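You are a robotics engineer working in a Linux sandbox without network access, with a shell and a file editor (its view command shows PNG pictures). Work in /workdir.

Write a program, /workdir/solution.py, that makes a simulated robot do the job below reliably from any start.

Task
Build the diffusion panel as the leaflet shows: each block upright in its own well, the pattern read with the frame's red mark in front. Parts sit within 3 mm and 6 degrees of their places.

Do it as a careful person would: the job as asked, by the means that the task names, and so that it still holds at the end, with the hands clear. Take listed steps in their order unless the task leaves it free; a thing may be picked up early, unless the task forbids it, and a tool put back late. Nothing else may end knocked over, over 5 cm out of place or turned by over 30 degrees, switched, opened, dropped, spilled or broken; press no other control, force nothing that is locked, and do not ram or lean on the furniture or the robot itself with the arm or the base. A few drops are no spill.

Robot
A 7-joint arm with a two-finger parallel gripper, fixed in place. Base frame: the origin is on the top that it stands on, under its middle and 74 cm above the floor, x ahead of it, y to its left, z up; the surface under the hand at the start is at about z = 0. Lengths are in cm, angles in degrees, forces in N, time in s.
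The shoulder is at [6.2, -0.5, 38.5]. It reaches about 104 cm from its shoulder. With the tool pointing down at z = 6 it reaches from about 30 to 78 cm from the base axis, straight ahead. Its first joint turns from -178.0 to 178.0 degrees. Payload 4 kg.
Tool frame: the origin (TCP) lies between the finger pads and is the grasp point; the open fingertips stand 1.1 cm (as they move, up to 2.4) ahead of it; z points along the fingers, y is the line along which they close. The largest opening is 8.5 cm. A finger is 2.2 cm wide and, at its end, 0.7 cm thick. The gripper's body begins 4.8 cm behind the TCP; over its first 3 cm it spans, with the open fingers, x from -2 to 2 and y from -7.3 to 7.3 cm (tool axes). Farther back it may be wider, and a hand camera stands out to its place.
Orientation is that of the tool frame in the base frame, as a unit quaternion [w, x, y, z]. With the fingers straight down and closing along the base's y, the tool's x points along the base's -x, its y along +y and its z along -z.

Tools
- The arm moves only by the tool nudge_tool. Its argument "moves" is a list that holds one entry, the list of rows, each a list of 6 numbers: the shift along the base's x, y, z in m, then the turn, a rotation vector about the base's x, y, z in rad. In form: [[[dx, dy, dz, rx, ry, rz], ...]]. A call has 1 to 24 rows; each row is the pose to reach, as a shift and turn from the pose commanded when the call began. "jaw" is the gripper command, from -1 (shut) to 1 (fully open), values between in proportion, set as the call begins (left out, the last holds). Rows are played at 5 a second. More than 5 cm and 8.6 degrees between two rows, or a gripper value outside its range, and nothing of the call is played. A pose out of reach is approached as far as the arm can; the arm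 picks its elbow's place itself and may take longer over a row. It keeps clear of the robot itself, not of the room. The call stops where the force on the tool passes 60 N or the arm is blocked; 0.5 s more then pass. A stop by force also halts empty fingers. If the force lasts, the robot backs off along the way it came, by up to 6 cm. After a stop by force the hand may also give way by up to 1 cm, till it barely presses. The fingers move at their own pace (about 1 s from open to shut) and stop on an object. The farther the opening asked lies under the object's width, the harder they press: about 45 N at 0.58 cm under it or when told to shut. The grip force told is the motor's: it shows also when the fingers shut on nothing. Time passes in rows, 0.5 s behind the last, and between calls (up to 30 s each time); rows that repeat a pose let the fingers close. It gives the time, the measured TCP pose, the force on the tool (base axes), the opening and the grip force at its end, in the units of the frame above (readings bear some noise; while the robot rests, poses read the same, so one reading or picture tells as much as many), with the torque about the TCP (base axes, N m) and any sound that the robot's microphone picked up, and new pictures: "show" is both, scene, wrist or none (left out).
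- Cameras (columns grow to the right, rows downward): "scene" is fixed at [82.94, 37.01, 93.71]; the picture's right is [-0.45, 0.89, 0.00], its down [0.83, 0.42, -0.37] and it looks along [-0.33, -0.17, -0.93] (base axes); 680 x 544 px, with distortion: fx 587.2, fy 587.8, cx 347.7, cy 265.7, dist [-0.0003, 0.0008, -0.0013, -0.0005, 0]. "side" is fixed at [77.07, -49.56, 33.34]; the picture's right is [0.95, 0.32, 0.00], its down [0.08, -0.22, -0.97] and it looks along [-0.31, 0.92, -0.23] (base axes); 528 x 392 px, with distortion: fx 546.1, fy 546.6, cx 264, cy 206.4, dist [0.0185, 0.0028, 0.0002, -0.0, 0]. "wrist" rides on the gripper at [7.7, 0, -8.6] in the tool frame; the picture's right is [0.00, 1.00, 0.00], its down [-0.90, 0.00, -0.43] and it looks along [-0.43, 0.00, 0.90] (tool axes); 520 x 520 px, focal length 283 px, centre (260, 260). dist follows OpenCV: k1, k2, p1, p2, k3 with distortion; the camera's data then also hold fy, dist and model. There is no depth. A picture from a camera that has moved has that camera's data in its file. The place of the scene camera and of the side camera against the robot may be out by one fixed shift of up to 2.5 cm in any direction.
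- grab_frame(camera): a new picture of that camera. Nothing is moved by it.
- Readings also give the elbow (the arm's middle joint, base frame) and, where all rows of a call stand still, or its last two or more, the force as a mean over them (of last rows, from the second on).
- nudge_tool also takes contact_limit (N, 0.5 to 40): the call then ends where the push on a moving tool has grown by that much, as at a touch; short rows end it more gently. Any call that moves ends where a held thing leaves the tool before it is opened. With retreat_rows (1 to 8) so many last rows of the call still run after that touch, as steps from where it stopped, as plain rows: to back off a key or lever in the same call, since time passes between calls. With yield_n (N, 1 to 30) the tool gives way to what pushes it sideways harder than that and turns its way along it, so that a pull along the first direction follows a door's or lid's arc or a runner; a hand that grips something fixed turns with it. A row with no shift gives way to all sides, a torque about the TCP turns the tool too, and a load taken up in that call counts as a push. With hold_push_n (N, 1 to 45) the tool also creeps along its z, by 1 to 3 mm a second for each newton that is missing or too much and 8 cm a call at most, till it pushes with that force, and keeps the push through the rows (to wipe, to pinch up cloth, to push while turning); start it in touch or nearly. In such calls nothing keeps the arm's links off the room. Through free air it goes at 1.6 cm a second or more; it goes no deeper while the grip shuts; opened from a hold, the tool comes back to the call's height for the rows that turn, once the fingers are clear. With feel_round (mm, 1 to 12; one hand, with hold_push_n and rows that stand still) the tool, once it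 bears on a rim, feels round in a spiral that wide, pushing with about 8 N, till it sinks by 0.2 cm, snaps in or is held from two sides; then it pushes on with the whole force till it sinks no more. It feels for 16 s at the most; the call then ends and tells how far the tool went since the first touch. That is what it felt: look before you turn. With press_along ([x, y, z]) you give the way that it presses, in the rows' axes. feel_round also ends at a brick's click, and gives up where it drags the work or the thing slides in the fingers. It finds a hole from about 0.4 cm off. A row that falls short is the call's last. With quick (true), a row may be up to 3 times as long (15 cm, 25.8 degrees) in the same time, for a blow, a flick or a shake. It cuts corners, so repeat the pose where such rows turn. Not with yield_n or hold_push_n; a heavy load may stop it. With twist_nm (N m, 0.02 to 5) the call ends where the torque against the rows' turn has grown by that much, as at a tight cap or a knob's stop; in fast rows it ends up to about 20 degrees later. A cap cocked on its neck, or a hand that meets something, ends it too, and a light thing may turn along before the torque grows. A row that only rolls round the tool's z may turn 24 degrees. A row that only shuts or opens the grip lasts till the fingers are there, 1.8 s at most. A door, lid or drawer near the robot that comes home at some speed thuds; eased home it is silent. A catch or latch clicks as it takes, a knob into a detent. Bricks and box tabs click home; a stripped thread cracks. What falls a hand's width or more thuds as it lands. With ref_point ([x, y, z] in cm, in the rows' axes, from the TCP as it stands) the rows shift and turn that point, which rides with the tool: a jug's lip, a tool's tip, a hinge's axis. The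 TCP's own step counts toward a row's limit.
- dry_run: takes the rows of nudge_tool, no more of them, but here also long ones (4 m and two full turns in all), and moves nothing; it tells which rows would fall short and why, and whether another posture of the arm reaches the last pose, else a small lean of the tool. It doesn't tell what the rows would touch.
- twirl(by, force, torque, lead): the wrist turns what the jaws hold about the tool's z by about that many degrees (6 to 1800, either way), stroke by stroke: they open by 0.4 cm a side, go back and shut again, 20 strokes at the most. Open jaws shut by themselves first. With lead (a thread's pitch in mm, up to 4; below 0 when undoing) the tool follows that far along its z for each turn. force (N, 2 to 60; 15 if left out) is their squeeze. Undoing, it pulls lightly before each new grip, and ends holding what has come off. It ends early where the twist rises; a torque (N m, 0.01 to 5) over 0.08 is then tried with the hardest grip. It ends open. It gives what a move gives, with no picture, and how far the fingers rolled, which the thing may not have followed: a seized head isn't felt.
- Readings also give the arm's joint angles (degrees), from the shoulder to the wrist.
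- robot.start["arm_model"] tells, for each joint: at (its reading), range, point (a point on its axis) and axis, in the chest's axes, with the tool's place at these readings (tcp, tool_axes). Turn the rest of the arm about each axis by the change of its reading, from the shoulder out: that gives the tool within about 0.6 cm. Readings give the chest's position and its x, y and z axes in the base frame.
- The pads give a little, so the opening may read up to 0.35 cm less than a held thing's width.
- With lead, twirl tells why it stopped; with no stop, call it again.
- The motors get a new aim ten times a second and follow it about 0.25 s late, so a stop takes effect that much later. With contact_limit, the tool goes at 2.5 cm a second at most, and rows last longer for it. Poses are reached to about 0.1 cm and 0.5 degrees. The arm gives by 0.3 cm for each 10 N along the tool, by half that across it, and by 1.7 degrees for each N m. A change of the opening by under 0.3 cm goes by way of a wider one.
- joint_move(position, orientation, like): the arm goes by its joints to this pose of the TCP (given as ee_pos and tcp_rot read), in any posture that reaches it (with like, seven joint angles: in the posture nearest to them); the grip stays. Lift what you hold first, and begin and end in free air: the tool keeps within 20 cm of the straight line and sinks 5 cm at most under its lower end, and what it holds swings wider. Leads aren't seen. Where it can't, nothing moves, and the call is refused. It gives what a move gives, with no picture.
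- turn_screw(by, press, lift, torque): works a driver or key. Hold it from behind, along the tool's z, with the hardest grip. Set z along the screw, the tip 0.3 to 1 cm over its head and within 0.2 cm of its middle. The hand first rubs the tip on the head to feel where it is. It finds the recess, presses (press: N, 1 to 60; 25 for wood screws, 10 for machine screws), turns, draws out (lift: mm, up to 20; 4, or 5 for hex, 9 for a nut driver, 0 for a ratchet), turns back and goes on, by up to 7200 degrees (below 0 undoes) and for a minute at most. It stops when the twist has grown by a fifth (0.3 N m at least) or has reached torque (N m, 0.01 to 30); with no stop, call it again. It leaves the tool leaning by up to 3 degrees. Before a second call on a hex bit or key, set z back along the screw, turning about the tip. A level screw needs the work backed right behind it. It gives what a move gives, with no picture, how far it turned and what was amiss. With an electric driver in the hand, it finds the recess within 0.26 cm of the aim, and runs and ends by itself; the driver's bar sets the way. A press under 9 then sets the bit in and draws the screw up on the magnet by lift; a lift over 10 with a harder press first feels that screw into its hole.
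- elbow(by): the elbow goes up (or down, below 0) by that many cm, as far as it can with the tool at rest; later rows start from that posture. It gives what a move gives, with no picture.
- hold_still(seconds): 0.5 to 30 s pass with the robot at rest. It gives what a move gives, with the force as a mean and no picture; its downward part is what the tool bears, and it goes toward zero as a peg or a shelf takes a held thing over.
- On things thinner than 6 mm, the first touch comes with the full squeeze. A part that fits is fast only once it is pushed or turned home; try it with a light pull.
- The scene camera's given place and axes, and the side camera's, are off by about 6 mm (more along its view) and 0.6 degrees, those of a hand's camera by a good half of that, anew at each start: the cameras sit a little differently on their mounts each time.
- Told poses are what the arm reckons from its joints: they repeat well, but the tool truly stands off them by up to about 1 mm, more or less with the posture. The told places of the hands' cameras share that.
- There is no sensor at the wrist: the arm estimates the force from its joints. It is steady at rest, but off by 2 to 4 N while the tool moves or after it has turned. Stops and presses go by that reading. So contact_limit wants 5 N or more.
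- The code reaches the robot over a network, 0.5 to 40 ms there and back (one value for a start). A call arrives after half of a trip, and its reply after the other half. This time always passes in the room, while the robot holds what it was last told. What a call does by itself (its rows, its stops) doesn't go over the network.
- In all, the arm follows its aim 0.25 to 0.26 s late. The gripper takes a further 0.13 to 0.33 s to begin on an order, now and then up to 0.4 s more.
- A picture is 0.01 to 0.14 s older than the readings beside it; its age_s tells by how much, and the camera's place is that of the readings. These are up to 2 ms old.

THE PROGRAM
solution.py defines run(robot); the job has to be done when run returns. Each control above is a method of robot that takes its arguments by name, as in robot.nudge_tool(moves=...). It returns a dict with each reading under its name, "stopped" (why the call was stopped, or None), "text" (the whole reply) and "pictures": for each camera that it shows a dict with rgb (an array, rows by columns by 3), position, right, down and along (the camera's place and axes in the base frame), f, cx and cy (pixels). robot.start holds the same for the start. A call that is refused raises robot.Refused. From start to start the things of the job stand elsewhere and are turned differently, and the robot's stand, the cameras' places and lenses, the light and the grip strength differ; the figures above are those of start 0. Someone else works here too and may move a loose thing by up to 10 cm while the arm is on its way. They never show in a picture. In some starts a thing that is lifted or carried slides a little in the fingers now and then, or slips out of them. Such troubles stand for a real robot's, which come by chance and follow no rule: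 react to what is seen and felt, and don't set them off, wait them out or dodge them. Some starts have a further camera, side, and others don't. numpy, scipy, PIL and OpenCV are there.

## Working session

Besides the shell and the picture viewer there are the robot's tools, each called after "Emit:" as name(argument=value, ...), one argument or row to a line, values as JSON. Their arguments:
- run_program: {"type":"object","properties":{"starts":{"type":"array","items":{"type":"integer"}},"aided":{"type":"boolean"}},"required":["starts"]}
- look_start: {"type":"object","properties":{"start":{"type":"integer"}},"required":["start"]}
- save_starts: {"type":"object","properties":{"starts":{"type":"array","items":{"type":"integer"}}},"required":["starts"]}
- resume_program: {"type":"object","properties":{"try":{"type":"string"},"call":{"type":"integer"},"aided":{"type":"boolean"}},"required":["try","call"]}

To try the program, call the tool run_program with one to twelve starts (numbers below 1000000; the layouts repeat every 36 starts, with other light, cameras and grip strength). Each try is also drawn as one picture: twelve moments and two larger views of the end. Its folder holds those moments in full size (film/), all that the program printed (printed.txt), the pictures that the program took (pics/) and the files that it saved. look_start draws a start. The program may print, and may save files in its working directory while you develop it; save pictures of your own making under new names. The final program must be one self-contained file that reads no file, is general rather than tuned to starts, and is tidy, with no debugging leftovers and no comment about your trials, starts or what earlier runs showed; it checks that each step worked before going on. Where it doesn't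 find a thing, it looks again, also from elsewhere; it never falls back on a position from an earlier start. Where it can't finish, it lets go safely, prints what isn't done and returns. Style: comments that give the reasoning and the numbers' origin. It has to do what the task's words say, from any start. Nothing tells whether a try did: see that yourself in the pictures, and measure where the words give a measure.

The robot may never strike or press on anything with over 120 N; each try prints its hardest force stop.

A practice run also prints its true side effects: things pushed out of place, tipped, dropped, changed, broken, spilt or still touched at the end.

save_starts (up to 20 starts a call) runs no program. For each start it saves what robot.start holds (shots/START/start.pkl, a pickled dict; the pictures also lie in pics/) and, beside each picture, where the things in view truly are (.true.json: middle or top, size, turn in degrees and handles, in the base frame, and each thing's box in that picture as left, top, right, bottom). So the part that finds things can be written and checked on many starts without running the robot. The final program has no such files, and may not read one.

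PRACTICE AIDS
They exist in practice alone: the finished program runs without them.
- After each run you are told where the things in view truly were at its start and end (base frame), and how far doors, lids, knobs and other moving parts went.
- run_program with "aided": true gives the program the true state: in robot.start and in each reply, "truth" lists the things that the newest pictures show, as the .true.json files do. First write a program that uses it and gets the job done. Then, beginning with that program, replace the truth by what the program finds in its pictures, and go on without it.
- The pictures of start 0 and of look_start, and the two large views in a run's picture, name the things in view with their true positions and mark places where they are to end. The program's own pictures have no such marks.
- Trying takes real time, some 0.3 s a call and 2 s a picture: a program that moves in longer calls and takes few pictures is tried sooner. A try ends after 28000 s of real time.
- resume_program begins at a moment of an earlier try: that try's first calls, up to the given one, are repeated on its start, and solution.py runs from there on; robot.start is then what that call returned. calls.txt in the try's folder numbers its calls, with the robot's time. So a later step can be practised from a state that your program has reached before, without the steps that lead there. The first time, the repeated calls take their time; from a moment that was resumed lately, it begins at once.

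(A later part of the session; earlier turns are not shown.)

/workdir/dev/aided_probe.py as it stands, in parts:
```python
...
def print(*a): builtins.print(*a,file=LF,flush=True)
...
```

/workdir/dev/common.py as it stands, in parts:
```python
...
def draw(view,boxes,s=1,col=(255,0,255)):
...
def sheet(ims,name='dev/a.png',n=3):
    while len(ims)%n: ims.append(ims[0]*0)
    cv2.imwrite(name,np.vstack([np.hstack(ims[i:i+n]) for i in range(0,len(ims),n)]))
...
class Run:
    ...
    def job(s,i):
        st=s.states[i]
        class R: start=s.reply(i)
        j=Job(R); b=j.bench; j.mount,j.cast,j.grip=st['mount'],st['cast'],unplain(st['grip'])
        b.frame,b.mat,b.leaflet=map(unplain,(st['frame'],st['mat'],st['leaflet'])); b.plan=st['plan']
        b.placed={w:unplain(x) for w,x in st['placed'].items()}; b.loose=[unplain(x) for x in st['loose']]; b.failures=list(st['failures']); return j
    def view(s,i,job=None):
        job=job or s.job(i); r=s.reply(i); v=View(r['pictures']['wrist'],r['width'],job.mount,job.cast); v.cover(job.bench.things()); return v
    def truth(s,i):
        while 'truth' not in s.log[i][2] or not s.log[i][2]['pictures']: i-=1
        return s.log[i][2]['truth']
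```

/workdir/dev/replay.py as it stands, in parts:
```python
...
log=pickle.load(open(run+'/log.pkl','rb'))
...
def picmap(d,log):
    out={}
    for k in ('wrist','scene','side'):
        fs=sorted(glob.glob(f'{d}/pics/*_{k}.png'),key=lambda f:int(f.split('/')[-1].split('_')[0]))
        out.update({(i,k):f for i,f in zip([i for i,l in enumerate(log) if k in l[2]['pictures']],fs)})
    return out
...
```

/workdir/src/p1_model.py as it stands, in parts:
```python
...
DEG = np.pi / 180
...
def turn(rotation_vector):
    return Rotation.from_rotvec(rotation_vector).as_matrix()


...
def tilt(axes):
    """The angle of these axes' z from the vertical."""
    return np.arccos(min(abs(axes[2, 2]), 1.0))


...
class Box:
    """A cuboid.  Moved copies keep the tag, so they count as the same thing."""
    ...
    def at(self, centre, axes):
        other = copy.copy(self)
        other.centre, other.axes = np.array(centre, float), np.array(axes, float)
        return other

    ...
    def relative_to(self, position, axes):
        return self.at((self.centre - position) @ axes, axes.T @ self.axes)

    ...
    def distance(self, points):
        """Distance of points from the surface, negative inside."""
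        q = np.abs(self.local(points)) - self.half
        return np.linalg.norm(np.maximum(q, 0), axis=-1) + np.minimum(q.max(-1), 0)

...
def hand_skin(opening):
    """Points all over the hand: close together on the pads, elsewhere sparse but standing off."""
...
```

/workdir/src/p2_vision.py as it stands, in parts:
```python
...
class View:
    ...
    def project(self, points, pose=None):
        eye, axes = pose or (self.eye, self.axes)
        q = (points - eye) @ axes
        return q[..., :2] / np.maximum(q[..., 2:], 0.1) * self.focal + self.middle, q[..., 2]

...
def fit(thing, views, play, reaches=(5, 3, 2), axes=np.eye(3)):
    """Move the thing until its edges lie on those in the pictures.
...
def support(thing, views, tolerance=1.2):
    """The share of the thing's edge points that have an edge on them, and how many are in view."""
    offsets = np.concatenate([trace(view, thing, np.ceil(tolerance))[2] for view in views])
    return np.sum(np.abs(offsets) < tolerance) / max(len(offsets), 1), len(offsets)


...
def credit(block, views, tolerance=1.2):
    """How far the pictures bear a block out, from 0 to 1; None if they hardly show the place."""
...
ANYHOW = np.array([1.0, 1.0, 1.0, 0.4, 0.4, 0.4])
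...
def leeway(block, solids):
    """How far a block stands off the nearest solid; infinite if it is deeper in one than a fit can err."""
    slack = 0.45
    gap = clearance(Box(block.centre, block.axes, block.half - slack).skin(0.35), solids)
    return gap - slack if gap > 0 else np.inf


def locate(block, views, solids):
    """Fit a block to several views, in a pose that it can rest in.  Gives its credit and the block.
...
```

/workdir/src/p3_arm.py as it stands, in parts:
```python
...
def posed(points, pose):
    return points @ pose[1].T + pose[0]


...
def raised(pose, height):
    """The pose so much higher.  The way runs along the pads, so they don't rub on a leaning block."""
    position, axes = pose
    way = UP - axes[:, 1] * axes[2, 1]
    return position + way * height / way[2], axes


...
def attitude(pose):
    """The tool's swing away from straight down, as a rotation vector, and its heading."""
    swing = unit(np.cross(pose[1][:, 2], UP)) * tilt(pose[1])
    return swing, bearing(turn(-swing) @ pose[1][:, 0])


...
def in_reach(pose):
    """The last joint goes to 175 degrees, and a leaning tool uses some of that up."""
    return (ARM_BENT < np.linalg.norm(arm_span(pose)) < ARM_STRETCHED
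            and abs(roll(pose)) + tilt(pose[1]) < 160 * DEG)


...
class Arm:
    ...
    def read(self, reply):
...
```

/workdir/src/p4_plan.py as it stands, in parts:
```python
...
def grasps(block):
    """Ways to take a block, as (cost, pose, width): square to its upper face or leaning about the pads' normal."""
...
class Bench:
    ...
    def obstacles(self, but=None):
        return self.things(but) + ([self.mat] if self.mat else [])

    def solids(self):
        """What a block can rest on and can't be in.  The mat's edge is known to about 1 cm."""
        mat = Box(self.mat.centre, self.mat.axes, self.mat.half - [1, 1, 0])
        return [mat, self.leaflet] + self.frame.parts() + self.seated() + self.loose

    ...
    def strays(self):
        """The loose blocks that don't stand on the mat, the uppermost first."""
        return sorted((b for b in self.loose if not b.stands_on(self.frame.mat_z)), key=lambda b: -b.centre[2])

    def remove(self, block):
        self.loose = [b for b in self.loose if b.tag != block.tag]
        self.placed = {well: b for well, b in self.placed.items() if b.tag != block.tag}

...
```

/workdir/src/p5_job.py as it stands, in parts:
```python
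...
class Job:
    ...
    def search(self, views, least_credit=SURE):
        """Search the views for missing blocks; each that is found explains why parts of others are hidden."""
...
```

```bash
cd /workdir; sed -n 330,650p src/p2_vision.py
```

```text
        pixel = view.project(bar.centre)[1] / view.focal
        for axes in (bar.axes, bar.axes * [-1, -1, 1]):
            frame = Frame(bar.centre + axes @ [0, MARK_OFFSET, -FRAME_SIZE[2] / 2], axes)
            view.cover([block.carried(frame.centre, frame.axes) for block in load])
            reaches = np.ceil([0.9 / pixel, 0.6 / pixel, 3, 2])
            frame = fit(frame, [view], np.array([1, 1, 1, 0.01, 0.01, 0.1]), reaches)
            share, count = support(frame, [view])
            if count > 150 - 5 * len(load) and share > best_share:
                best, best_share = frame, share
    return best and best.at(best.centre, turn(UP * bearing(best.axes[:, 0])))


def follow_frame(views, frame, load, others):
    """Fit the frame anew, with the blocks in it; if it is no longer there, search the views for it."""
    best, best_share = frame, 0.4
    for guess in filter(None, itertools.chain([frame], (find_frame(view, frame.mat_z, load) for view in views))):
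        guess = frame.at((*guess.centre[:2], frame.centre[2]), guess.axes)
        for reaches in ((9, 7, 5), (3, 2)):
            for view in views:
                view.cover(others + [block.carried(guess.centre, guess.axes) for block in load])
            guess = fit(guess, views, STANDING, reaches)
        share, _ = support(guess, views, 1.5)
        if share > best_share:
            best, best_share = guess, share
        if share > BELIEVED:
            break
    return best


def colour_cast(view, frame):
    """The hues of the grey mat round the frame."""
    ring = Box(frame.centre - UP * frame.half[2], frame.axes, (*(frame.half[:2] + 3), 0)).skin(0.5)
    pixels, depth = view.project(ring[frame.distance(ring) > 1.5])
    index = view.index(pixels)
    a, b = hues(view.smooth.reshape(-1, 3)[index[view.sees(index, depth)]])
    grey = np.hypot(a, b) < np.percentile(np.hypot(a, b), 20) + 0.08
    return np.median(a[grey]), np.median(b[grey])


def find_mat(views, frame):
    """The grey rectangle that the frame stands on; failing that, a wide strip across the arm's way."""
    scale = 2
    ground = Box((*frame.centre[:2], frame.mat_z), np.eye(3), (65, 65, 0))
    votes = 0
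    for view in views:
        rgb, valid = view.flatten(ground, scale)
        grey = (np.hypot(*hues(rgb, view.cast)) < 0.12) & (rgb[..., 1] > 45)
        votes = votes + valid * np.where(grey, 2 * (rgb[..., 0] < 250), -1)    # glare looks grey on anything
    grey = opened(votes > 0, 5)
    places = on_sheet(ground, np.moveaxis(np.indices(grey.shape)[::-1], 0, -1), scale)
    for part, _ in patches(grey, ground, scale):
        if part.distance(ground.centre) < 1:
            # A row of blocks with its shade can cut an end off, so gaps of up to 8 cm are bridged.
            strip = grey * (np.abs(part.local(places)[..., 1]) < part.half[1] + 0.3)
            whole = cv2.morphologyEx(strip, cv2.MORPH_CLOSE, np.ones((8 * scale + 1,) * 2, np.uint8))
            mat, _ = next(patches(whole, ground, scale))
            return Box((*mat.centre[:2], frame.mat_z - 1), mat.axes, (*mat.half[:2], 1))
    return Box(ground.centre - UP, turn(UP * 90 * DEG), (45, 20, 1))


def calibrate(views, frame):
    """The hand camera's error on its mount, and the frame's pose, from views of the frame.

    Turning the hand round tells the camera's sideways error from the frame's place, and leaning it
    tells the error in height.  Each view may also be off by the arm's own error.
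    """
    sightings = []
    for view in views:
        own = fit(frame, [view], np.array([1, 1, 1, 0.02, 0.02, 0.05]), (11, 7, 3, 2))
        points, normal, offset = trace(view, own, 2)
        good = np.abs(offset) < 0.8
        if good.sum() > max(100, 0.5 * len(good)):
            found = view.project(points[good])[0] + normal[good] * offset[good, None]
            sightings.append((view, own.local(points[good]), normal[good], found))
    if len(sightings) < 4:
        return None
    # Expected sizes of the errors: the mount's and the arm's, as specified.
    expected = np.r_[[0.4] * 3, [0.6 * DEG] * 3, np.tile([0.04] * 3 + [0.06 * DEG] * 3, len(sightings))]

    def misfit(x):
        placed, errors = frame.at(x[:3], turn(UP * x[3])), (x[4:] * expected).reshape(-1, 6)
        parts = [((view.project(placed.world(points), remounted(view.told, errors[0] + own))[0] - found)
                  * normal).sum(1) / 0.5 for (view, points, normal, found), own in zip(sightings, errors[1:])]
        return np.concatenate(parts + [x[4:]])

    x = least_squares(misfit, np.r_[frame.centre, bearing(frame.axes[:, 0]), 0 * expected], method="lm").x
    if np.abs(x[10:]).max() > 8:    # the views disagree: the frame was moved between them
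        return None
    return x[4:10] * expected[:6], frame.at(x[:3], turn(UP * x[3]))


def is_paper(rgb, valid, cast):
    """Neutral pixels that are about as bright as the brightest such."""
    neutral = valid & ((np.hypot(*hues(rgb, cast)) < 0.14) | (rgb.min(-1) > 235))
    return neutral & (rgb[..., 1] > 0.6 * np.percentile(rgb[..., 1] * neutral, 98))


def printed_points(views):
    """Points of print on white paper, triangulated between pairs of views."""
    sift, features, points = cv2.SIFT_create(), [], [np.zeros((0, 3))]
    for view in views:
        free = view.depth == np.inf
        near_paper = cv2.blur(is_paper(view.smooth, free, view.cast).astype(np.float32), (41, 41)) > 0.1
        keys, looks = sift.detectAndCompute(view.rgb[..., 1].astype(np.uint8), (near_paper & free).astype(np.uint8))
        if len(keys) > 10:
            features.append((view.eye, unit(view.rays(np.array([k.pt for k in keys]))), looks))
    for (eye_a, rays_a, looks_a), (eye_b, rays_b, looks_b) in itertools.combinations(features, 2):
        pairs = cv2.BFMatcher(crossCheck=True).match(looks_a, looks_b)
        a, b = rays_a[[m.queryIdx for m in pairs]], rays_b[[m.trainIdx for m in pairs]]
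        cross = np.cross(a, b)
        sine2 = (cross ** 2).sum(1) + 1e-12
        on_a = eye_a + a * ((np.cross(eye_b - eye_a, b) * cross).sum(1) / sine2)[:, None]
        on_b = eye_b + b * ((np.cross(eye_b - eye_a, a) * cross).sum(1) / sine2)[:, None]
        points.append((on_a + on_b)[(sine2 > 0.04) & (np.linalg.norm(on_a - on_b, axis=1) < 0.7)] / 2)
    return np.vstack(points)


def find_leaflet(views, frame):
    """The leaflet: a leaning plane full of print."""
    points = printed_points(views)
    points = points[(points[:, 2] > TABLE_Z + 1.5) & (np.linalg.norm(points - frame.centre, axis=1) < 55)]
    if len(points) < 20:
        return None
    rng, best = np.random.default_rng(0), points[:0]
    for p, q, r in points[rng.integers(len(points), size=(1500, 3))]:
        normal = unit(np.cross(q - p, r - p))
        on_plane = np.abs((points - p) @ normal) < 0.35
        if 0.05 < abs(normal[2]) < 0.9 and on_plane.sum() > len(best):
            best = points[on_plane]
    if len(best) < 20:
        return None
    middle = best.mean(0)
    normal = np.linalg.svd(best - middle, full_matrices=False)[2][2]
    normal *= np.sign(normal[2])
    right = unit(np.cross(UP, normal))
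    axes = np.stack([right, np.cross(normal, right), normal], 1)
    foot = middle - axes[:, 1] * (middle[2] - TABLE_Z) / axes[2, 1]
    # Along its foot line, the page is where a sheet of its size covers the most paper.
    strip, scale, votes = Box(foot + axes[:, 1] * PAGE[1] / 2, axes, (50, PAGE[1] / 2, 0)), 4, 0
    for view in views:
        rgb, valid = view.flatten(strip, scale)
        votes = votes + 2 * is_paper(rgb, valid, view.cast) - valid
    column = ndimage.uniform_filter1d(votes.sum(0).astype(float), int(PAGE[0] * scale)).argmax()
    return Leaflet(on_sheet(strip, (column, len(votes) / 2), scale), axes)


def find_plan(view, leaflet):
    """The drawing "from above": a grid of plain cells with the red mark before it, at any size."""
    scale = 10
    rgb, valid = view.flatten(leaflet, scale)
    contrast = cv2.morphologyEx(np.log(rgb + 20), cv2.MORPH_GRADIENT, np.ones((3, 3), np.uint8)).max(-1)
    features = np.stack([ramp(contrast, 0.03, 0.12), ramp(np.subtract(*hues(rgb, view.cast)), 0.2, 0.5)], -1)
    features = (features * valid[..., None]).astype(np.float32)
    best, best_score = None, 0.6
    for size in np.geomspace(0.3, 0.8, 50):
        x, y = np.meshgrid(*(np.arange(-n, n + 1) / (size * scale)
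                             for n in (FRAME_SIZE[:2] / 2 * size * scale).astype(int)))
        u, v = x / PITCH + COLUMNS / 2, y / PITCH + ROWS / 2
        inside = (abs(x) < (COLUMNS / 2 + 0.1) * PITCH) & (abs(y) < (ROWS / 2 + 0.1) * PITCH)
        from_line = np.minimum(abs(u - np.rint(u)), abs(v - np.rint(v)))
        lines, cells, mark = (mask / mask.sum() for mask in (
            inside & (from_line < 0.1), inside & (from_line > 0.25),
            (abs(x) < MARK_LENGTH / 2) & (abs(y - MARK_OFFSET) < 0.4)))
        pattern = np.stack([lines - cells, 0.3 * mark], -1).astype(np.float32)
        for quarter in range(4):
            turned = np.ascontiguousarray(np.rot90(pattern, quarter))
            _, score, _, corner = cv2.minMaxLoc(cv2.matchTemplate(features, turned, cv2.TM_CCORR))
            if score > best_score:
                middle = on_sheet(leaflet, np.add(corner, np.array(turned.shape[1::-1]) // 2), scale)
                best = Box(middle, leaflet.axes @ turn(UP * quarter * 90 * DEG), FRAME_SIZE / 2 * size)
                best_score = score
    return best


def read_plan(view, leaflet):
    """The kind of block for each well; None unless the picture shows every cell clearly."""
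    drawing = find_plan(view, leaflet)
    if drawing is None:
        return None
    spread = np.stack(np.meshgrid(np.linspace(-1, 1, 5), np.linspace(-1, 1, 5), 0), -1).reshape(-1, 3)
    spots = np.array([Frame.mouth(well) * [1, 1, 0] + spread for well in Frame.wells])
    pixels, depth = view.project(drawing.world(spots * drawing.half / (FRAME_SIZE / 2)))
    index = view.index(pixels)
    cells = np.median(view.smooth.reshape(-1, 3)[index], 1)
    # The print's colours, as hues and as log brightness against the lightest cell.
    inks = np.array([(0.08, 0.3, 0.0), (-0.7, 0.05, -0.45), (0.55, 0.75, -0.45), (0.28, 0.2, -1.15)])
    looks = np.c_[np.transpose(hues(cells, view.cast)), np.log((cells[:, 1] + 4) / (cells[:, 1].max() + 4))]
    gaps = np.linalg.norm((looks[:, None] - inks) * [1, 1, 0.6], axis=2)
    nearest, second = np.sort(gaps).T[:2]
    if view.sees(index, depth, leaflet).all() and np.all(nearest < 0.7 * second):
        return dict(zip(Frame.wells, gaps.argmin(1).tolist()))
    return None


def leeway(block, solids):
    """How far a block stands off the nearest solid; infinite if it is deeper in one than a fit can err."""
    slack = 0.45
    gap = clearance(Box(block.centre, block.axes, block.half - slack).skin(0.35), solids)
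    return gap - slack if gap > 0 else np.inf


def locate(block, views, solids):
    """Fit a block to several views, in a pose that it can rest in.  Gives its credit and the block.

    A free fit can err by some degrees, so one that lies flat on something is preferred unless it is
    clearly worse.  The short blocks are nearly cubes, so each axis is tried as their length.
    """
    def ways_up(b):
        return [b.at(b.centre, np.roll(b.axes, k, 1)) for k in range(3 if LENGTHS[b.kind] < 1.5 * SIDE else 1)]

    def merit(b):
        return credit(b, views, 0.8) or 0

    free = max((fit(b, views, ANYHOW, (5, 4, 3, 2)) for b in ways_up(block)), key=merit)
    best, best_merit = free, merit(free) - 0.12 if leeway(free, solids) < 1.0 else 0
    floors = {TABLE_Z} | {round(box.top(), 2) for box in solids if box.distance(block.centre) < 6}
    for start, floor in itertools.product([block] + ways_up(free), floors):
        flat = start.flat_on(floor)
        if abs(flat.top() - start.top()) < 1.2 and angle_between(flat.axes, start.axes) < 20 * DEG:
            flat = fit(flat, views, STANDING)
            value = merit(flat) + 0.03 * flat.stands_on(floor)
            if value > best_merit and leeway(flat, solids) < 0.15:
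                best, best_merit = flat, value
    return (credit(best, views) or 0) * (best_merit > 0), best


def guesses(kind, seed, floor, views, standing, rng):
    """The poses round a seed that suit the colours best: upright, flat on any face, and at any slant."""
    block = Block(kind, (*seed[:2], floor + LENGTHS[kind] / 2), np.eye(3))
    play = np.array([0.5, 0.5, 0, 0, 0, 0.2])
    yaws = turn(UP * rng.uniform(0, 90 * DEG, (1200, 1)))
    yield settle(block, block.centre + rng.normal(size=(150, 3)) * play[:3], yaws[:150], views, play, rounds=5)
    if not standing:
        for axes in (yaws @ np.tile(CUBE_TURNS, (50, 1, 1)), Rotation.random(1200, rng).as_matrix()):
            centres = seed + rng.normal(size=(1200, 3)) * LENGTHS[kind] / 6
            yield settle(block, centres, axes, views, 0.7 * ANYHOW, rounds=12)


def find_blocks(views, wanted, mat, solids, standing, least_credit):
    """Find up to wanted[kind] more blocks: standing on the mat, or else lying anyhow within 15 cm of it.

    Places whose pixels have a block's colour in all views, and belong to no known block, are the
    seeds; round each, many poses are tried.  The views must be covered with the known things.
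    """
    floor, rng, found = mat.top(), np.random.default_rng(0), []
    ticks = [np.arange(-h, h, 0.8) for h in mat.half[:2] + (0 if standing else 15)]
    grid = mat.world(np.stack(np.meshgrid(*ticks, mat.half[2] + np.arange(0.3, 14.5, 0.8), indexing="ij"), -1))
    free = np.ones(grid.shape[:3], bool)
    for box in solids:
        free &= box.distance(grid) > 0.5
    projected = [(view.index(pixels), depth) for view in views for pixels, depth in [view.project(grid)]]
    for kind in reversed(range(len(KINDS))):        # the tall ones first, as they hide the others
        if wanted[kind] <= 0:
            continue
        shown = votes = 0
        for view, (index, depth) in zip(views, projected):
            behind = view.kind.ravel()[index]       # the print has all the blocks' colours
            seen = view.sees(index, depth) & (behind != kind) & (behind != Leaflet.kind)
            shown, votes = shown + seen, votes + seen * view.colours[kind].ravel()[index]
        solid = free * ramp(votes / (shown + 0.3), 0.55, 0.85) * (shown >= (1 if standing else 2))
        if standing:
            solid = solid[:, :, :int(LENGTHS[kind] / 0.8)].mean(2, keepdims=True)
        places, missing, failures = grid[:, :, :solid.shape[2]], wanted[kind], 0
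        while missing and failures < 5:
            bulk = ndimage.uniform_filter(solid, 3)
            if bulk.max() < 0.35:
                break
            seed = places.reshape(-1, 3)[bulk.argmax()]
            belief, block = max((locate(guess, views, solids + found)
                                 for guess in guesses(kind, seed, floor, views, standing, rng)), key=lambda b: b[0])
            witnesses = sum((credit(block, [view]) or 0) > BELIEVED for view in views)
            if belief > least_credit and witnesses >= 2:
                found.append(block)
                missing -= 1
                for view in views:
                    view.cover([block], afresh=False)
                solid = solid * (block.distance(places) > 0.8)
            else:
                failures += 1
                solid = solid * (np.linalg.norm(places - seed, axis=-1) > 1.8)
    return found


def find_perched(seated, views):
    """The block as it stands tilted in its well, if that suits the views far better than upright."""
    upright, *tilted = (fit(pose, views, 0.05 * ANYHOW, (3, 2)) for pose in (seated, *Frame.perches(seated)))
    best = max(tilted, key=lambda pose: support(pose, views))
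    share, count = support(best, views)
    return best if count > 50 and share > max(SURE, support(upright, views)[0] + 0.2) else None


def find_held(view, block):
    """The held block as it now sits; None if the picture doesn't tell.

    The pads fix its y.  One picture tells its distance poorly, so it is taken to have slid straight
    down, if at all, unless a sideways slide or a swing between the pads suits far better.
    """
    def rated(start, play):
        fitted = fit(start, [view], np.array(play), axes=axes)
        # The ends alone show a slide, and they are short: count them as much as the whole.
        _, normal, offset = trace(view, fitted, 1)
        ends = np.abs(offset[np.abs(normal[:, 1]) > 0.9]) < 0.9
        return min(credit(fitted, [view]) or 0, 0.3 + 0.7 * ends.sum() / max(len(ends), 1)), fitted

    across = view.tool[1][:, 1]
    down = unit(across * across[2] - UP)
    axes = np.stack([np.cross(across, down), across, down], 1)
    centres, poses = block.centre + down * np.linspace(-0.5, 2.5, 200)[:, None], np.tile(block.axes, (200, 1, 1))
    slid, swung = (settle(block, centres, poses, [view], np.array(play), axes)
                   for play in ([0, 0.02, 0.2, 0, 0, 0], [0.3, 0.02, 0.4, 0, 0.08, 0]))
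    straight, loose = [0, 0.1, 0.5, 0, 0, 0.005], [0.5, 0.1, 0.5, 0, 0.05, 0.005]
    # With the foot hidden, the pads' shade alone can make the block look narrower, and so farther off.
    doubt = 0.25 if support(block, [view])[1] > 0.9 * len(block.edges(view.eye)[0]) else 0.45
    best, best_value = None, 0
    for start, play, penalty in ((block, straight, 0), (slid, straight, 0.08), (block, loose, doubt), (swung, loose, doubt)):
        value, fitted = rated(start, play)
        if value > 0.55 and value - penalty > best_value:
            best, best_value = fitted, value - penalty
    return best
```

```bash
cd /workdir; (timeout 570 python3 dev/replay.py runs/018_start33 560 2>&1 | tail -3); python3 - <<'E'
import cv2,numpy as np,pickle,glob
exec(open('dev/common.py').read())
d='runs/018_start33'; log=pickle.load(open(d+'/log.pkl','rb')); pm=picmap(d,log)
ids=[i for i in list(range(363,368))+list(range(538,543)) if (i,'wrist') in pm]
sheet([cv2.resize(cv2.imread(pm[i,'wrist']),None,fx=.75,fy=.75) for i in ids],n=5)
print(ids)
E
```

```text
Looking again, as the brown block has left the fingers.
Looking again, as the brown block has left the fingers.
runs/018_start33 354 560
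[363, 364, 365, 366, 367, 538, 539, 540, 541, 542]
```

View /workdir/dev/a.png

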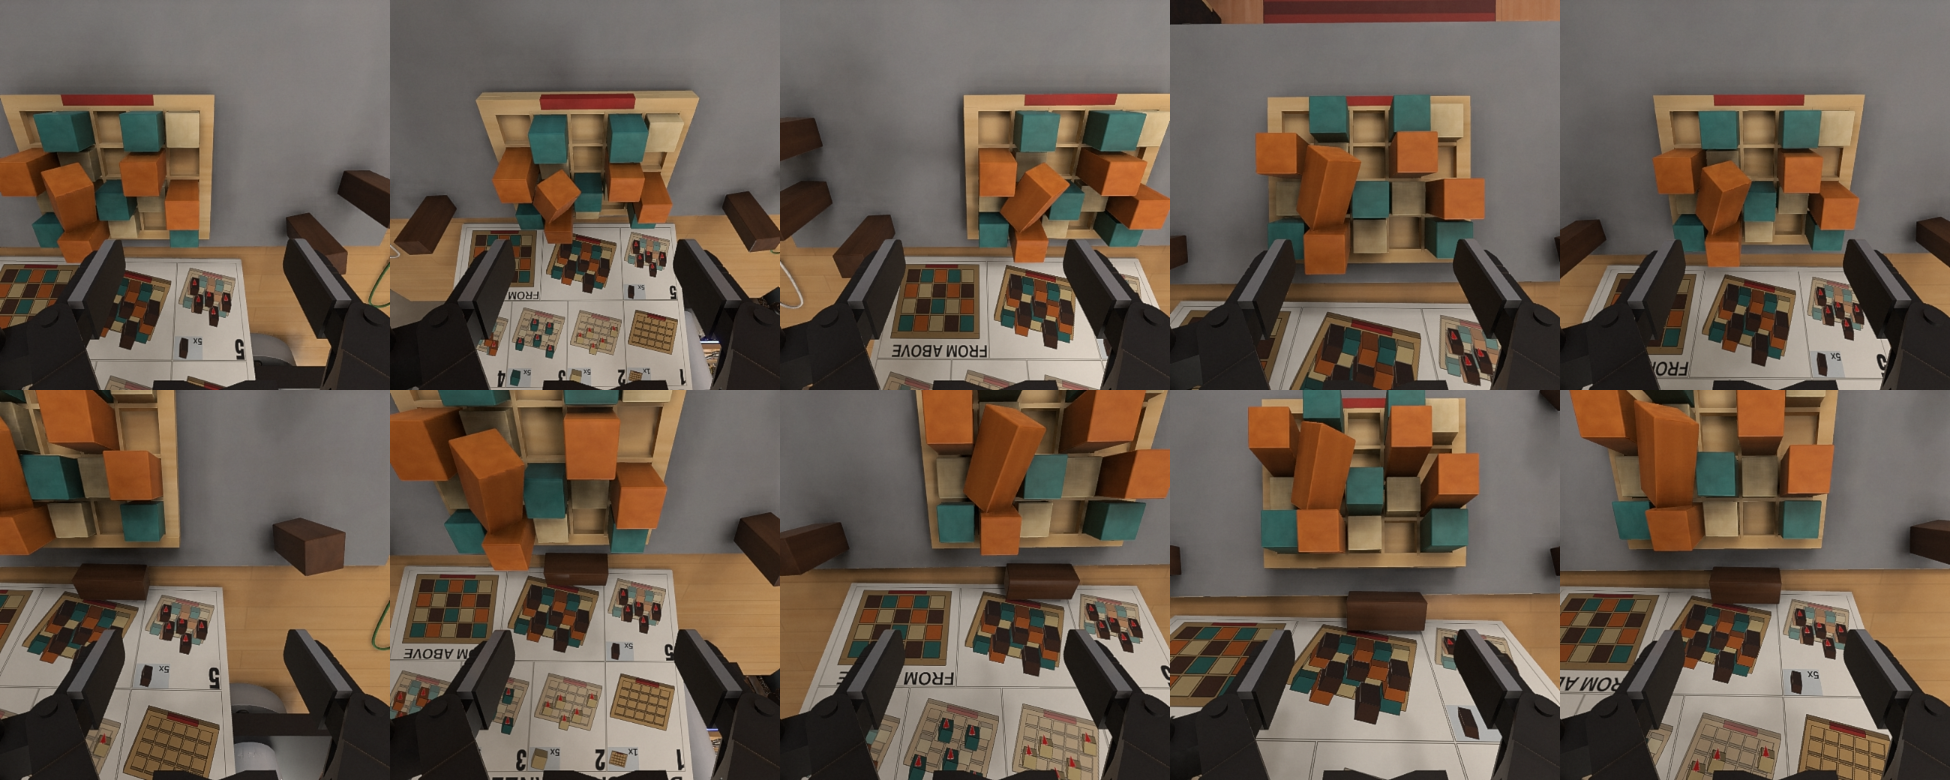

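```bash
cd /workdir; cat > dev/t20.py <<'E'
exec(open('dev/common.py').read())
r=Run('018_start33')
def why(b,bench):
    from collections import Counter
    c=Counter(); best=[]
    for cost,pose,width in grasps(b):
        grip=b.relative_to(*pose)
        core = Box(grip.centre, grip.axes, grip.half - np.abs(grip.axes[1]))
        if core.distance(hand_skin(width)).min() < 0.3: c['core']+=1; continue
        if not (in_reach(pose) and in_reach(raised(pose, 10))): c['reach']+=1; continue
        w=min(((o.distance(P).min(),o.kind,tuple(o.centre.round(1)),h,op,hand_skin(op)[o.distance(P).argmin()].round(1).tolist()) for h in (0,2,4,7) for op in (width,width+.8) for P in [posed(hand_skin(op),raised(pose,h))] for o in bench.obstacles(but=b)))
        best.append((round(w[0],2),w[1],np.array(w[2]).tolist(),*w[3:],round(tilt(pose[1])/DEG),round(attitude(pose)[1]/DEG),grip.centre.round(1).tolist()))
    print(c,len(best))
    for x in sorted(best,reverse=True)[:8]: print(x)
for i in (371,549):
    i=min(k for k in r.states if k>=i); j=r.job(i); b=j.bench
    print(i,'leaflet',b.leaflet.centre,b.leaflet.axes[:,2],'mat',b.mat.centre,b.mat.half)
    for s in b.strays():
        print(s.kind,s.centre,s.axes); why(s,b)
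for t in r.truth(548):
    if abs(t.get('middle',[0,0,0])[0]-33.3)<1 or 'block' not in t['name']: print(t)
E
python3 dev/t20.py 2>&1 | cut -c1-400
```

```text
373 leaflet [25.17 25.39 12.94] [ 0.87 -0.01  0.5 ] mat [51.52 21.79 -0.1 ] [39.5 16.   1. ]
2 [47.07 25.95  7.64] [[-0.48  0.07  0.87]
 [-0.63 -0.72 -0.28]
 [ 0.61 -0.68  0.4 ]]
Counter({'reach': 213, 'core': 8}) 115
(np.float64(-0.4), 1, [41.8, 30.0, 4.9], 0, np.float64(7.8), [-0.2, -4.6, 1.4], 24, 73, [-1.5, -0.0, 2.6])
(np.float64(-0.48), 1, [41.8, 30.0, 4.9], 0, np.float64(7.8), [0.2, -4.6, 1.4], 26, 70, [-1.0, -0.0, 2.9])
(np.float64(-0.51), 2, [41.9, 25.9, 5.9], 0, np.float64(4.4), [1.1, -2.6, 2.2], 56, 159, [-1.5, 0.0, 4.0])
(np.float64(-0.51), 2, [41.9, 25.9, 5.9], 0, np.float64(4.4), [-1.1, 2.6, 2.2], 56, -21, [1.5, -0.0, 4.0])
(np.float64(-0.57), 2, [41.9, 25.9, 5.9], 0, np.float64(7.0), [-2.3, -5.4, -1.8], 29, 76, [-2.0, 0.0, 2.0])
(np.float64(-0.57), 2, [41.9, 25.9, 5.9], 0, np.float64(4.4), [1.1, -3.0, 2.2], 56, 159, [-1.5, 0.0, 3.7])
(np.float64(-0.57), 2, [41.9, 25.9, 5.9], 0, np.float64(4.4), [-1.1, 3.0, 2.2], 56, -21, [1.5, -0.0, 3.7])
(np.float64(-0.57), 1, [41.8, 30.0, 4.9], 0, np.float64(7.0), [0.0, -4.8, 1.2], 24, 73, [-1.4, 0.0, 2.3])
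549 leaflet [25.17 25.39 12.94] [ 0.87 -0.01  0.5 ] mat [51.52 21.79 -0.1 ] [39.5 16.   1. ]
3 [33.57 19.42  2.7 ] [[ 1.    0.    0.01]
 [-0.01 -0.    1.  ]
 [ 0.   -1.   -0.  ]]
Counter({'reach': 42, 'core': 12}) 162
(np.float64(-0.16), -2, [25.2, 25.4, 12.9], 0, np.float64(4.4), [0.8, 3.5, 1.8], 0, -90, [3.0, 0.0, 3.3])
(np.float64(-0.16), -2, [25.2, 25.4, 12.9], 0, np.float64(4.4), [-0.8, -3.5, 1.8], 0, 90, [-3.0, -0.0, 3.3])
(np.float64(-0.17), -2, [25.2, 25.4, 12.9], 0, np.float64(4.4), [0.8, 3.5, 1.8], 0, -90, [-0.0, 0.0, 3.3])
(np.float64(-0.17), -2, [25.2, 25.4, 12.9], 0, np.float64(4.4), [-0.8, -3.5, 1.8], 0, 90, [0.0, -0.0, 3.3])
(np.float64(-0.18), -2, [25.2, 25.4, 12.9], 0, np.float64(4.4), [0.5, -5.6, -2.6], 30, 90, [3.5, 0.0, 1.7])
(np.float64(-0.19), -2, [25.2, 25.4, 12.9], 0, np.float64(4.4), [2.3, -7.2, -4.4], 15, 90, [2.5, 0.0, 4.0])
(np.float64(-0.19), -2, [25.2, 25.4, 12.9], 0, np.float64(4.4), [1.4, -5.6, -1.8], 15, 90, [-3.3, 0.0, 2.5])
(np.float64(-0.19), -2, [25.2, 25.4, 12.9], 0, np.float64(4.4), [1.4, -7.2, -4.4], 30, 90, [1.6, 0.0, 5.0])
{'name': 'panel frame', 'centre': [48.0, 21.7, 2.2], 'size': [23.3, 19.2, 2.5], 'yaw': 90.0, 'tilt': 0, 'foot_top_z': [0.9, 3.4]}
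```

```bash
cd /workdir; python3 - <<'E'
import glob,re
for f in sorted(glob.glob('runs/0*/log.txt')):
    L=open(f).read().split('\n'); pick=''
    for i,l in enumerate(L):
        if re.search(r'pick [CTOB]',l): pick=l
        if 'has left' in l and not any('DROP' in x for x in L[max(0,i-3):i]):
            nxt=next((x for x in L[i:] if 'take_stock' in x),'')
            m=re.search(r'pick ([CTOB]\[.*?\]).*(\(\d, \d\)|[CTOB]\[.*)',pick)
            print(f[5:-8],l.split(' ')[0],m and m.group(1),m and m.group(2)[:22],'->',nxt.split('missing')[-1][:100])
E
```

```text
008_start17 [668 O[56.38 -6.37  4.39] (3, 2) ->  [0, 0, 0, 0] placed 14 strays ['O[ 55.76 -14.64   2.41] lean 80']
008_start17 [696 O[56.31 -3.65  4.3 ] (3, 2) ->  [0, 0, 0, 0] placed 14 strays []
008_start17 [763 B[52.24 59.03  5.3 ] (2, 0) ->  [0, 0, 0, 0] placed 18 strays []
008_start3 [95 T[45.31  9.04  3.37] (0, 0) ->  [0, 1, 0, 0] placed 5 strays []
008_start35 [178 T[59.32 52.06  3.35] (3, 3) ->  [0, 0, 0, 0] placed 9 strays []
008_start35 [771 T[45.79  4.27  3.35] (0, 0) ->  [0, 1, 0, 0] placed 10 strays []
010_start3 [170 O[45.31 52.02  4.44] (2, 1) ->  [0, 0, 0, 0] placed 12 strays []
010_start3 [248 B[45.31 59.01  5.44] (3, 4) ->  [0, 0, 0, 0] placed 17 strays ['B[38.62 58.72  2.73] lean 89']
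010_start35 [138 T[52.37 52.05  3.35] (1, 2) ->  [0, 0, 0, 0] placed 7 strays []
010_start35 [351 O[45.34 52.03  4.35] (2, 4) ->  [0, 0, 0, 0] placed 13 strays []
010_start35 [362 O[45.33 52.03  4.35] (2, 4) ->  [0, 0, 0, 0] placed 13 strays []
010_start5 [176 O[38.54  9.33  4.42] (1, 0) -> 
013_start14 [218 B[46.11 -6.04  5.38] (3, 4) ->  [0, 0, 0, 0] placed 17 strays ['B[51.62  7.35  2.68] lean 90']
013_start8 [102 T[45.69 10.69  3.35] (1, 2) ->  [0, 0, 0, 0] placed 7 strays ['T[43.77  8.55  2.65] lean 90']
013_start8 [256 B[39.92 53.22  5.35] (3, 4) ->  [0, 0, 0, 0] placed 17 strays []
013_start8 [278 B[45.84 60.67  5.35] (2, 0) ->  [0, 0, 0, 0] placed 18 strays []
014_start20 [114 T[52.32 51.98  3.38] (3, 1) ->  [0, 0, 0, 0] placed 8 strays []
014_start26 [104 T[45.76 46.32  3.35] (1, 2) ->  [0, 0, 0, 0] placed 7 strays []
014_start26 [200 O[46.33  3.31  4.35] (3, 2) ->  [0, 0, 0, 0] placed 14 strays ['O[51.09  2.98  2.65] lean 90']
014_start29 [108 T[52.51  2.04  3.38] (3, 1) ->  [0, 0, 0, 0] placed 8 strays []
014_start29 [175 O[38.9  45.21  4.38] (2, 1) ->  [0, 0, 0, 0] placed 12 strays []
015_start33 [196 O[63.49 -5.7   4.37] (0, 3) ->  [0, 0, 0, 0] placed 10 strays ['O[60.28 -9.19  2.67] lean 90']
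015_start33 [242 O[60.3  -9.18  2.67] O[58.99 -8.73  4.37] l ->  [0, 0, 0, 0] placed 10 strays ['O[64.47 -2.39  2.67] lean 90']
015_start33 [554 B[53.39 53.79  5.37] (2, 0) ->  [0, 0, 1, 0] placed 18 strays []
018_start33 [131 T[53.62 -3.19  3.4 ] (1, 2) ->  [0, 0, 0, 0] placed 7 strays []
018_start33 [308 B[ 46.62 -10.15   5.42] B[48.52 -8.71  5.4 ] l ->  [0, 0, 0, 0] placed 13 strays ['O[47.08  1.81  2.7 ] lean 90']
018_start33 [337 O[56.03 -4.13  4.4 ] (2, 4) ->  [0, 0, 0, 0] placed 13 strays []
018_start33 [520 B[47.06  3.24  5.4 ] (0, 1) ->  [0, 0, 0, 0] placed 14 strays ['O[47.06 25.94  7.61] lean 66']
018_start33 [698 O[56.04 40.82  2.7 ] O[ 60.52 -11.71   4.4  ->  [0, 0, 0, 1] placed 10 strays ['O[52.94 40.82  2.7 ] lean 90']
018_start51 [210 B[28.34 12.01  5.41] (3, 4) ->  [0, 0, 0, 0] placed 17 strays []
018_start61 [290 O[48.11  3.07  2.64] O[63.18  2.76  4.34] l ->  [0, 0, 0, 0] placed 10 strays ['O[47.93  3.49  2.64] lean 90']
```

```bash
cd /workdir; cat > dev/t21.py <<'E'
exec(open('dev/common.py').read())
r=Run('018_start33')
for i in range(536,900):
    T=[t for t in r.log[i][2].get('truth',[]) if abs(t['centre'][0]-33.3)<1.5]
    if T: print(i,T); break
j=r.job(549); b=j.bench; s=[x for x in b.strays() if x.kind==3][0]
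vs=[r.view(i,j) for i in range(538,543)]
b.remove(s)
free=fit(s,vs,ANYHOW,(5,4,3,2)); print(free.centre,free.axes,credit(free,vs),credit(free,vs,.8),leeway(free,b.solids()))
t=s.at([33.3,19.3,2.3],turn([0,-20*DEG,0])@s.axes); t2=fit(t,vs,ANYHOW,(5,4,3,2)); print(t2.centre,t2.axes,credit(t2,vs),support(t2,vs),leeway(t2,b.solids()),[credit(t2,[v]) for v in vs])
bl,l=locate(s,vs,b.solids()); print(bl,l.centre)
def crop(v,bx):
    im=draw(v,bx,3); u=(v.project(t2.centre)[0]*3).astype(int); return im[u[1]-130:u[1]+130,u[0]-190:u[0]+190]
sheet([crop(v,[]) for v in vs]+[crop(v,[t2]) for v in vs]+[crop(v,[s]) for v in vs],n=5)
E
python3 dev/t21.py 2>&1 | cut -c1-400
```

```text
536 [{'name': 'panel block', 'centre': [33.3, 19.3, 2.3], 'size': [3.6, 3.6, 9.0], 'yaw': -1.0, 'tilt': 90, 'foot_top_z': [0.0, 4.5]}]
[33.25 19.39  2.2 ] [[ 0.95  0.3   0.01]
 [-0.02  0.    1.  ]
 [ 0.3  -0.95  0.01]] 0.95 0.96 inf
[33.25 19.39  2.2 ] [[ 0.95  0.3   0.01]
 [-0.02  0.    1.  ]
 [ 0.3  -0.95  0.01]] 0.95 (np.float64(0.95), 400) inf [np.float64(0.925), np.float64(0.9375), np.float64(0.95), np.float64(0.95), np.float64(0.9875)]
0.6225 [33.61 19.4   2.7 ]
```

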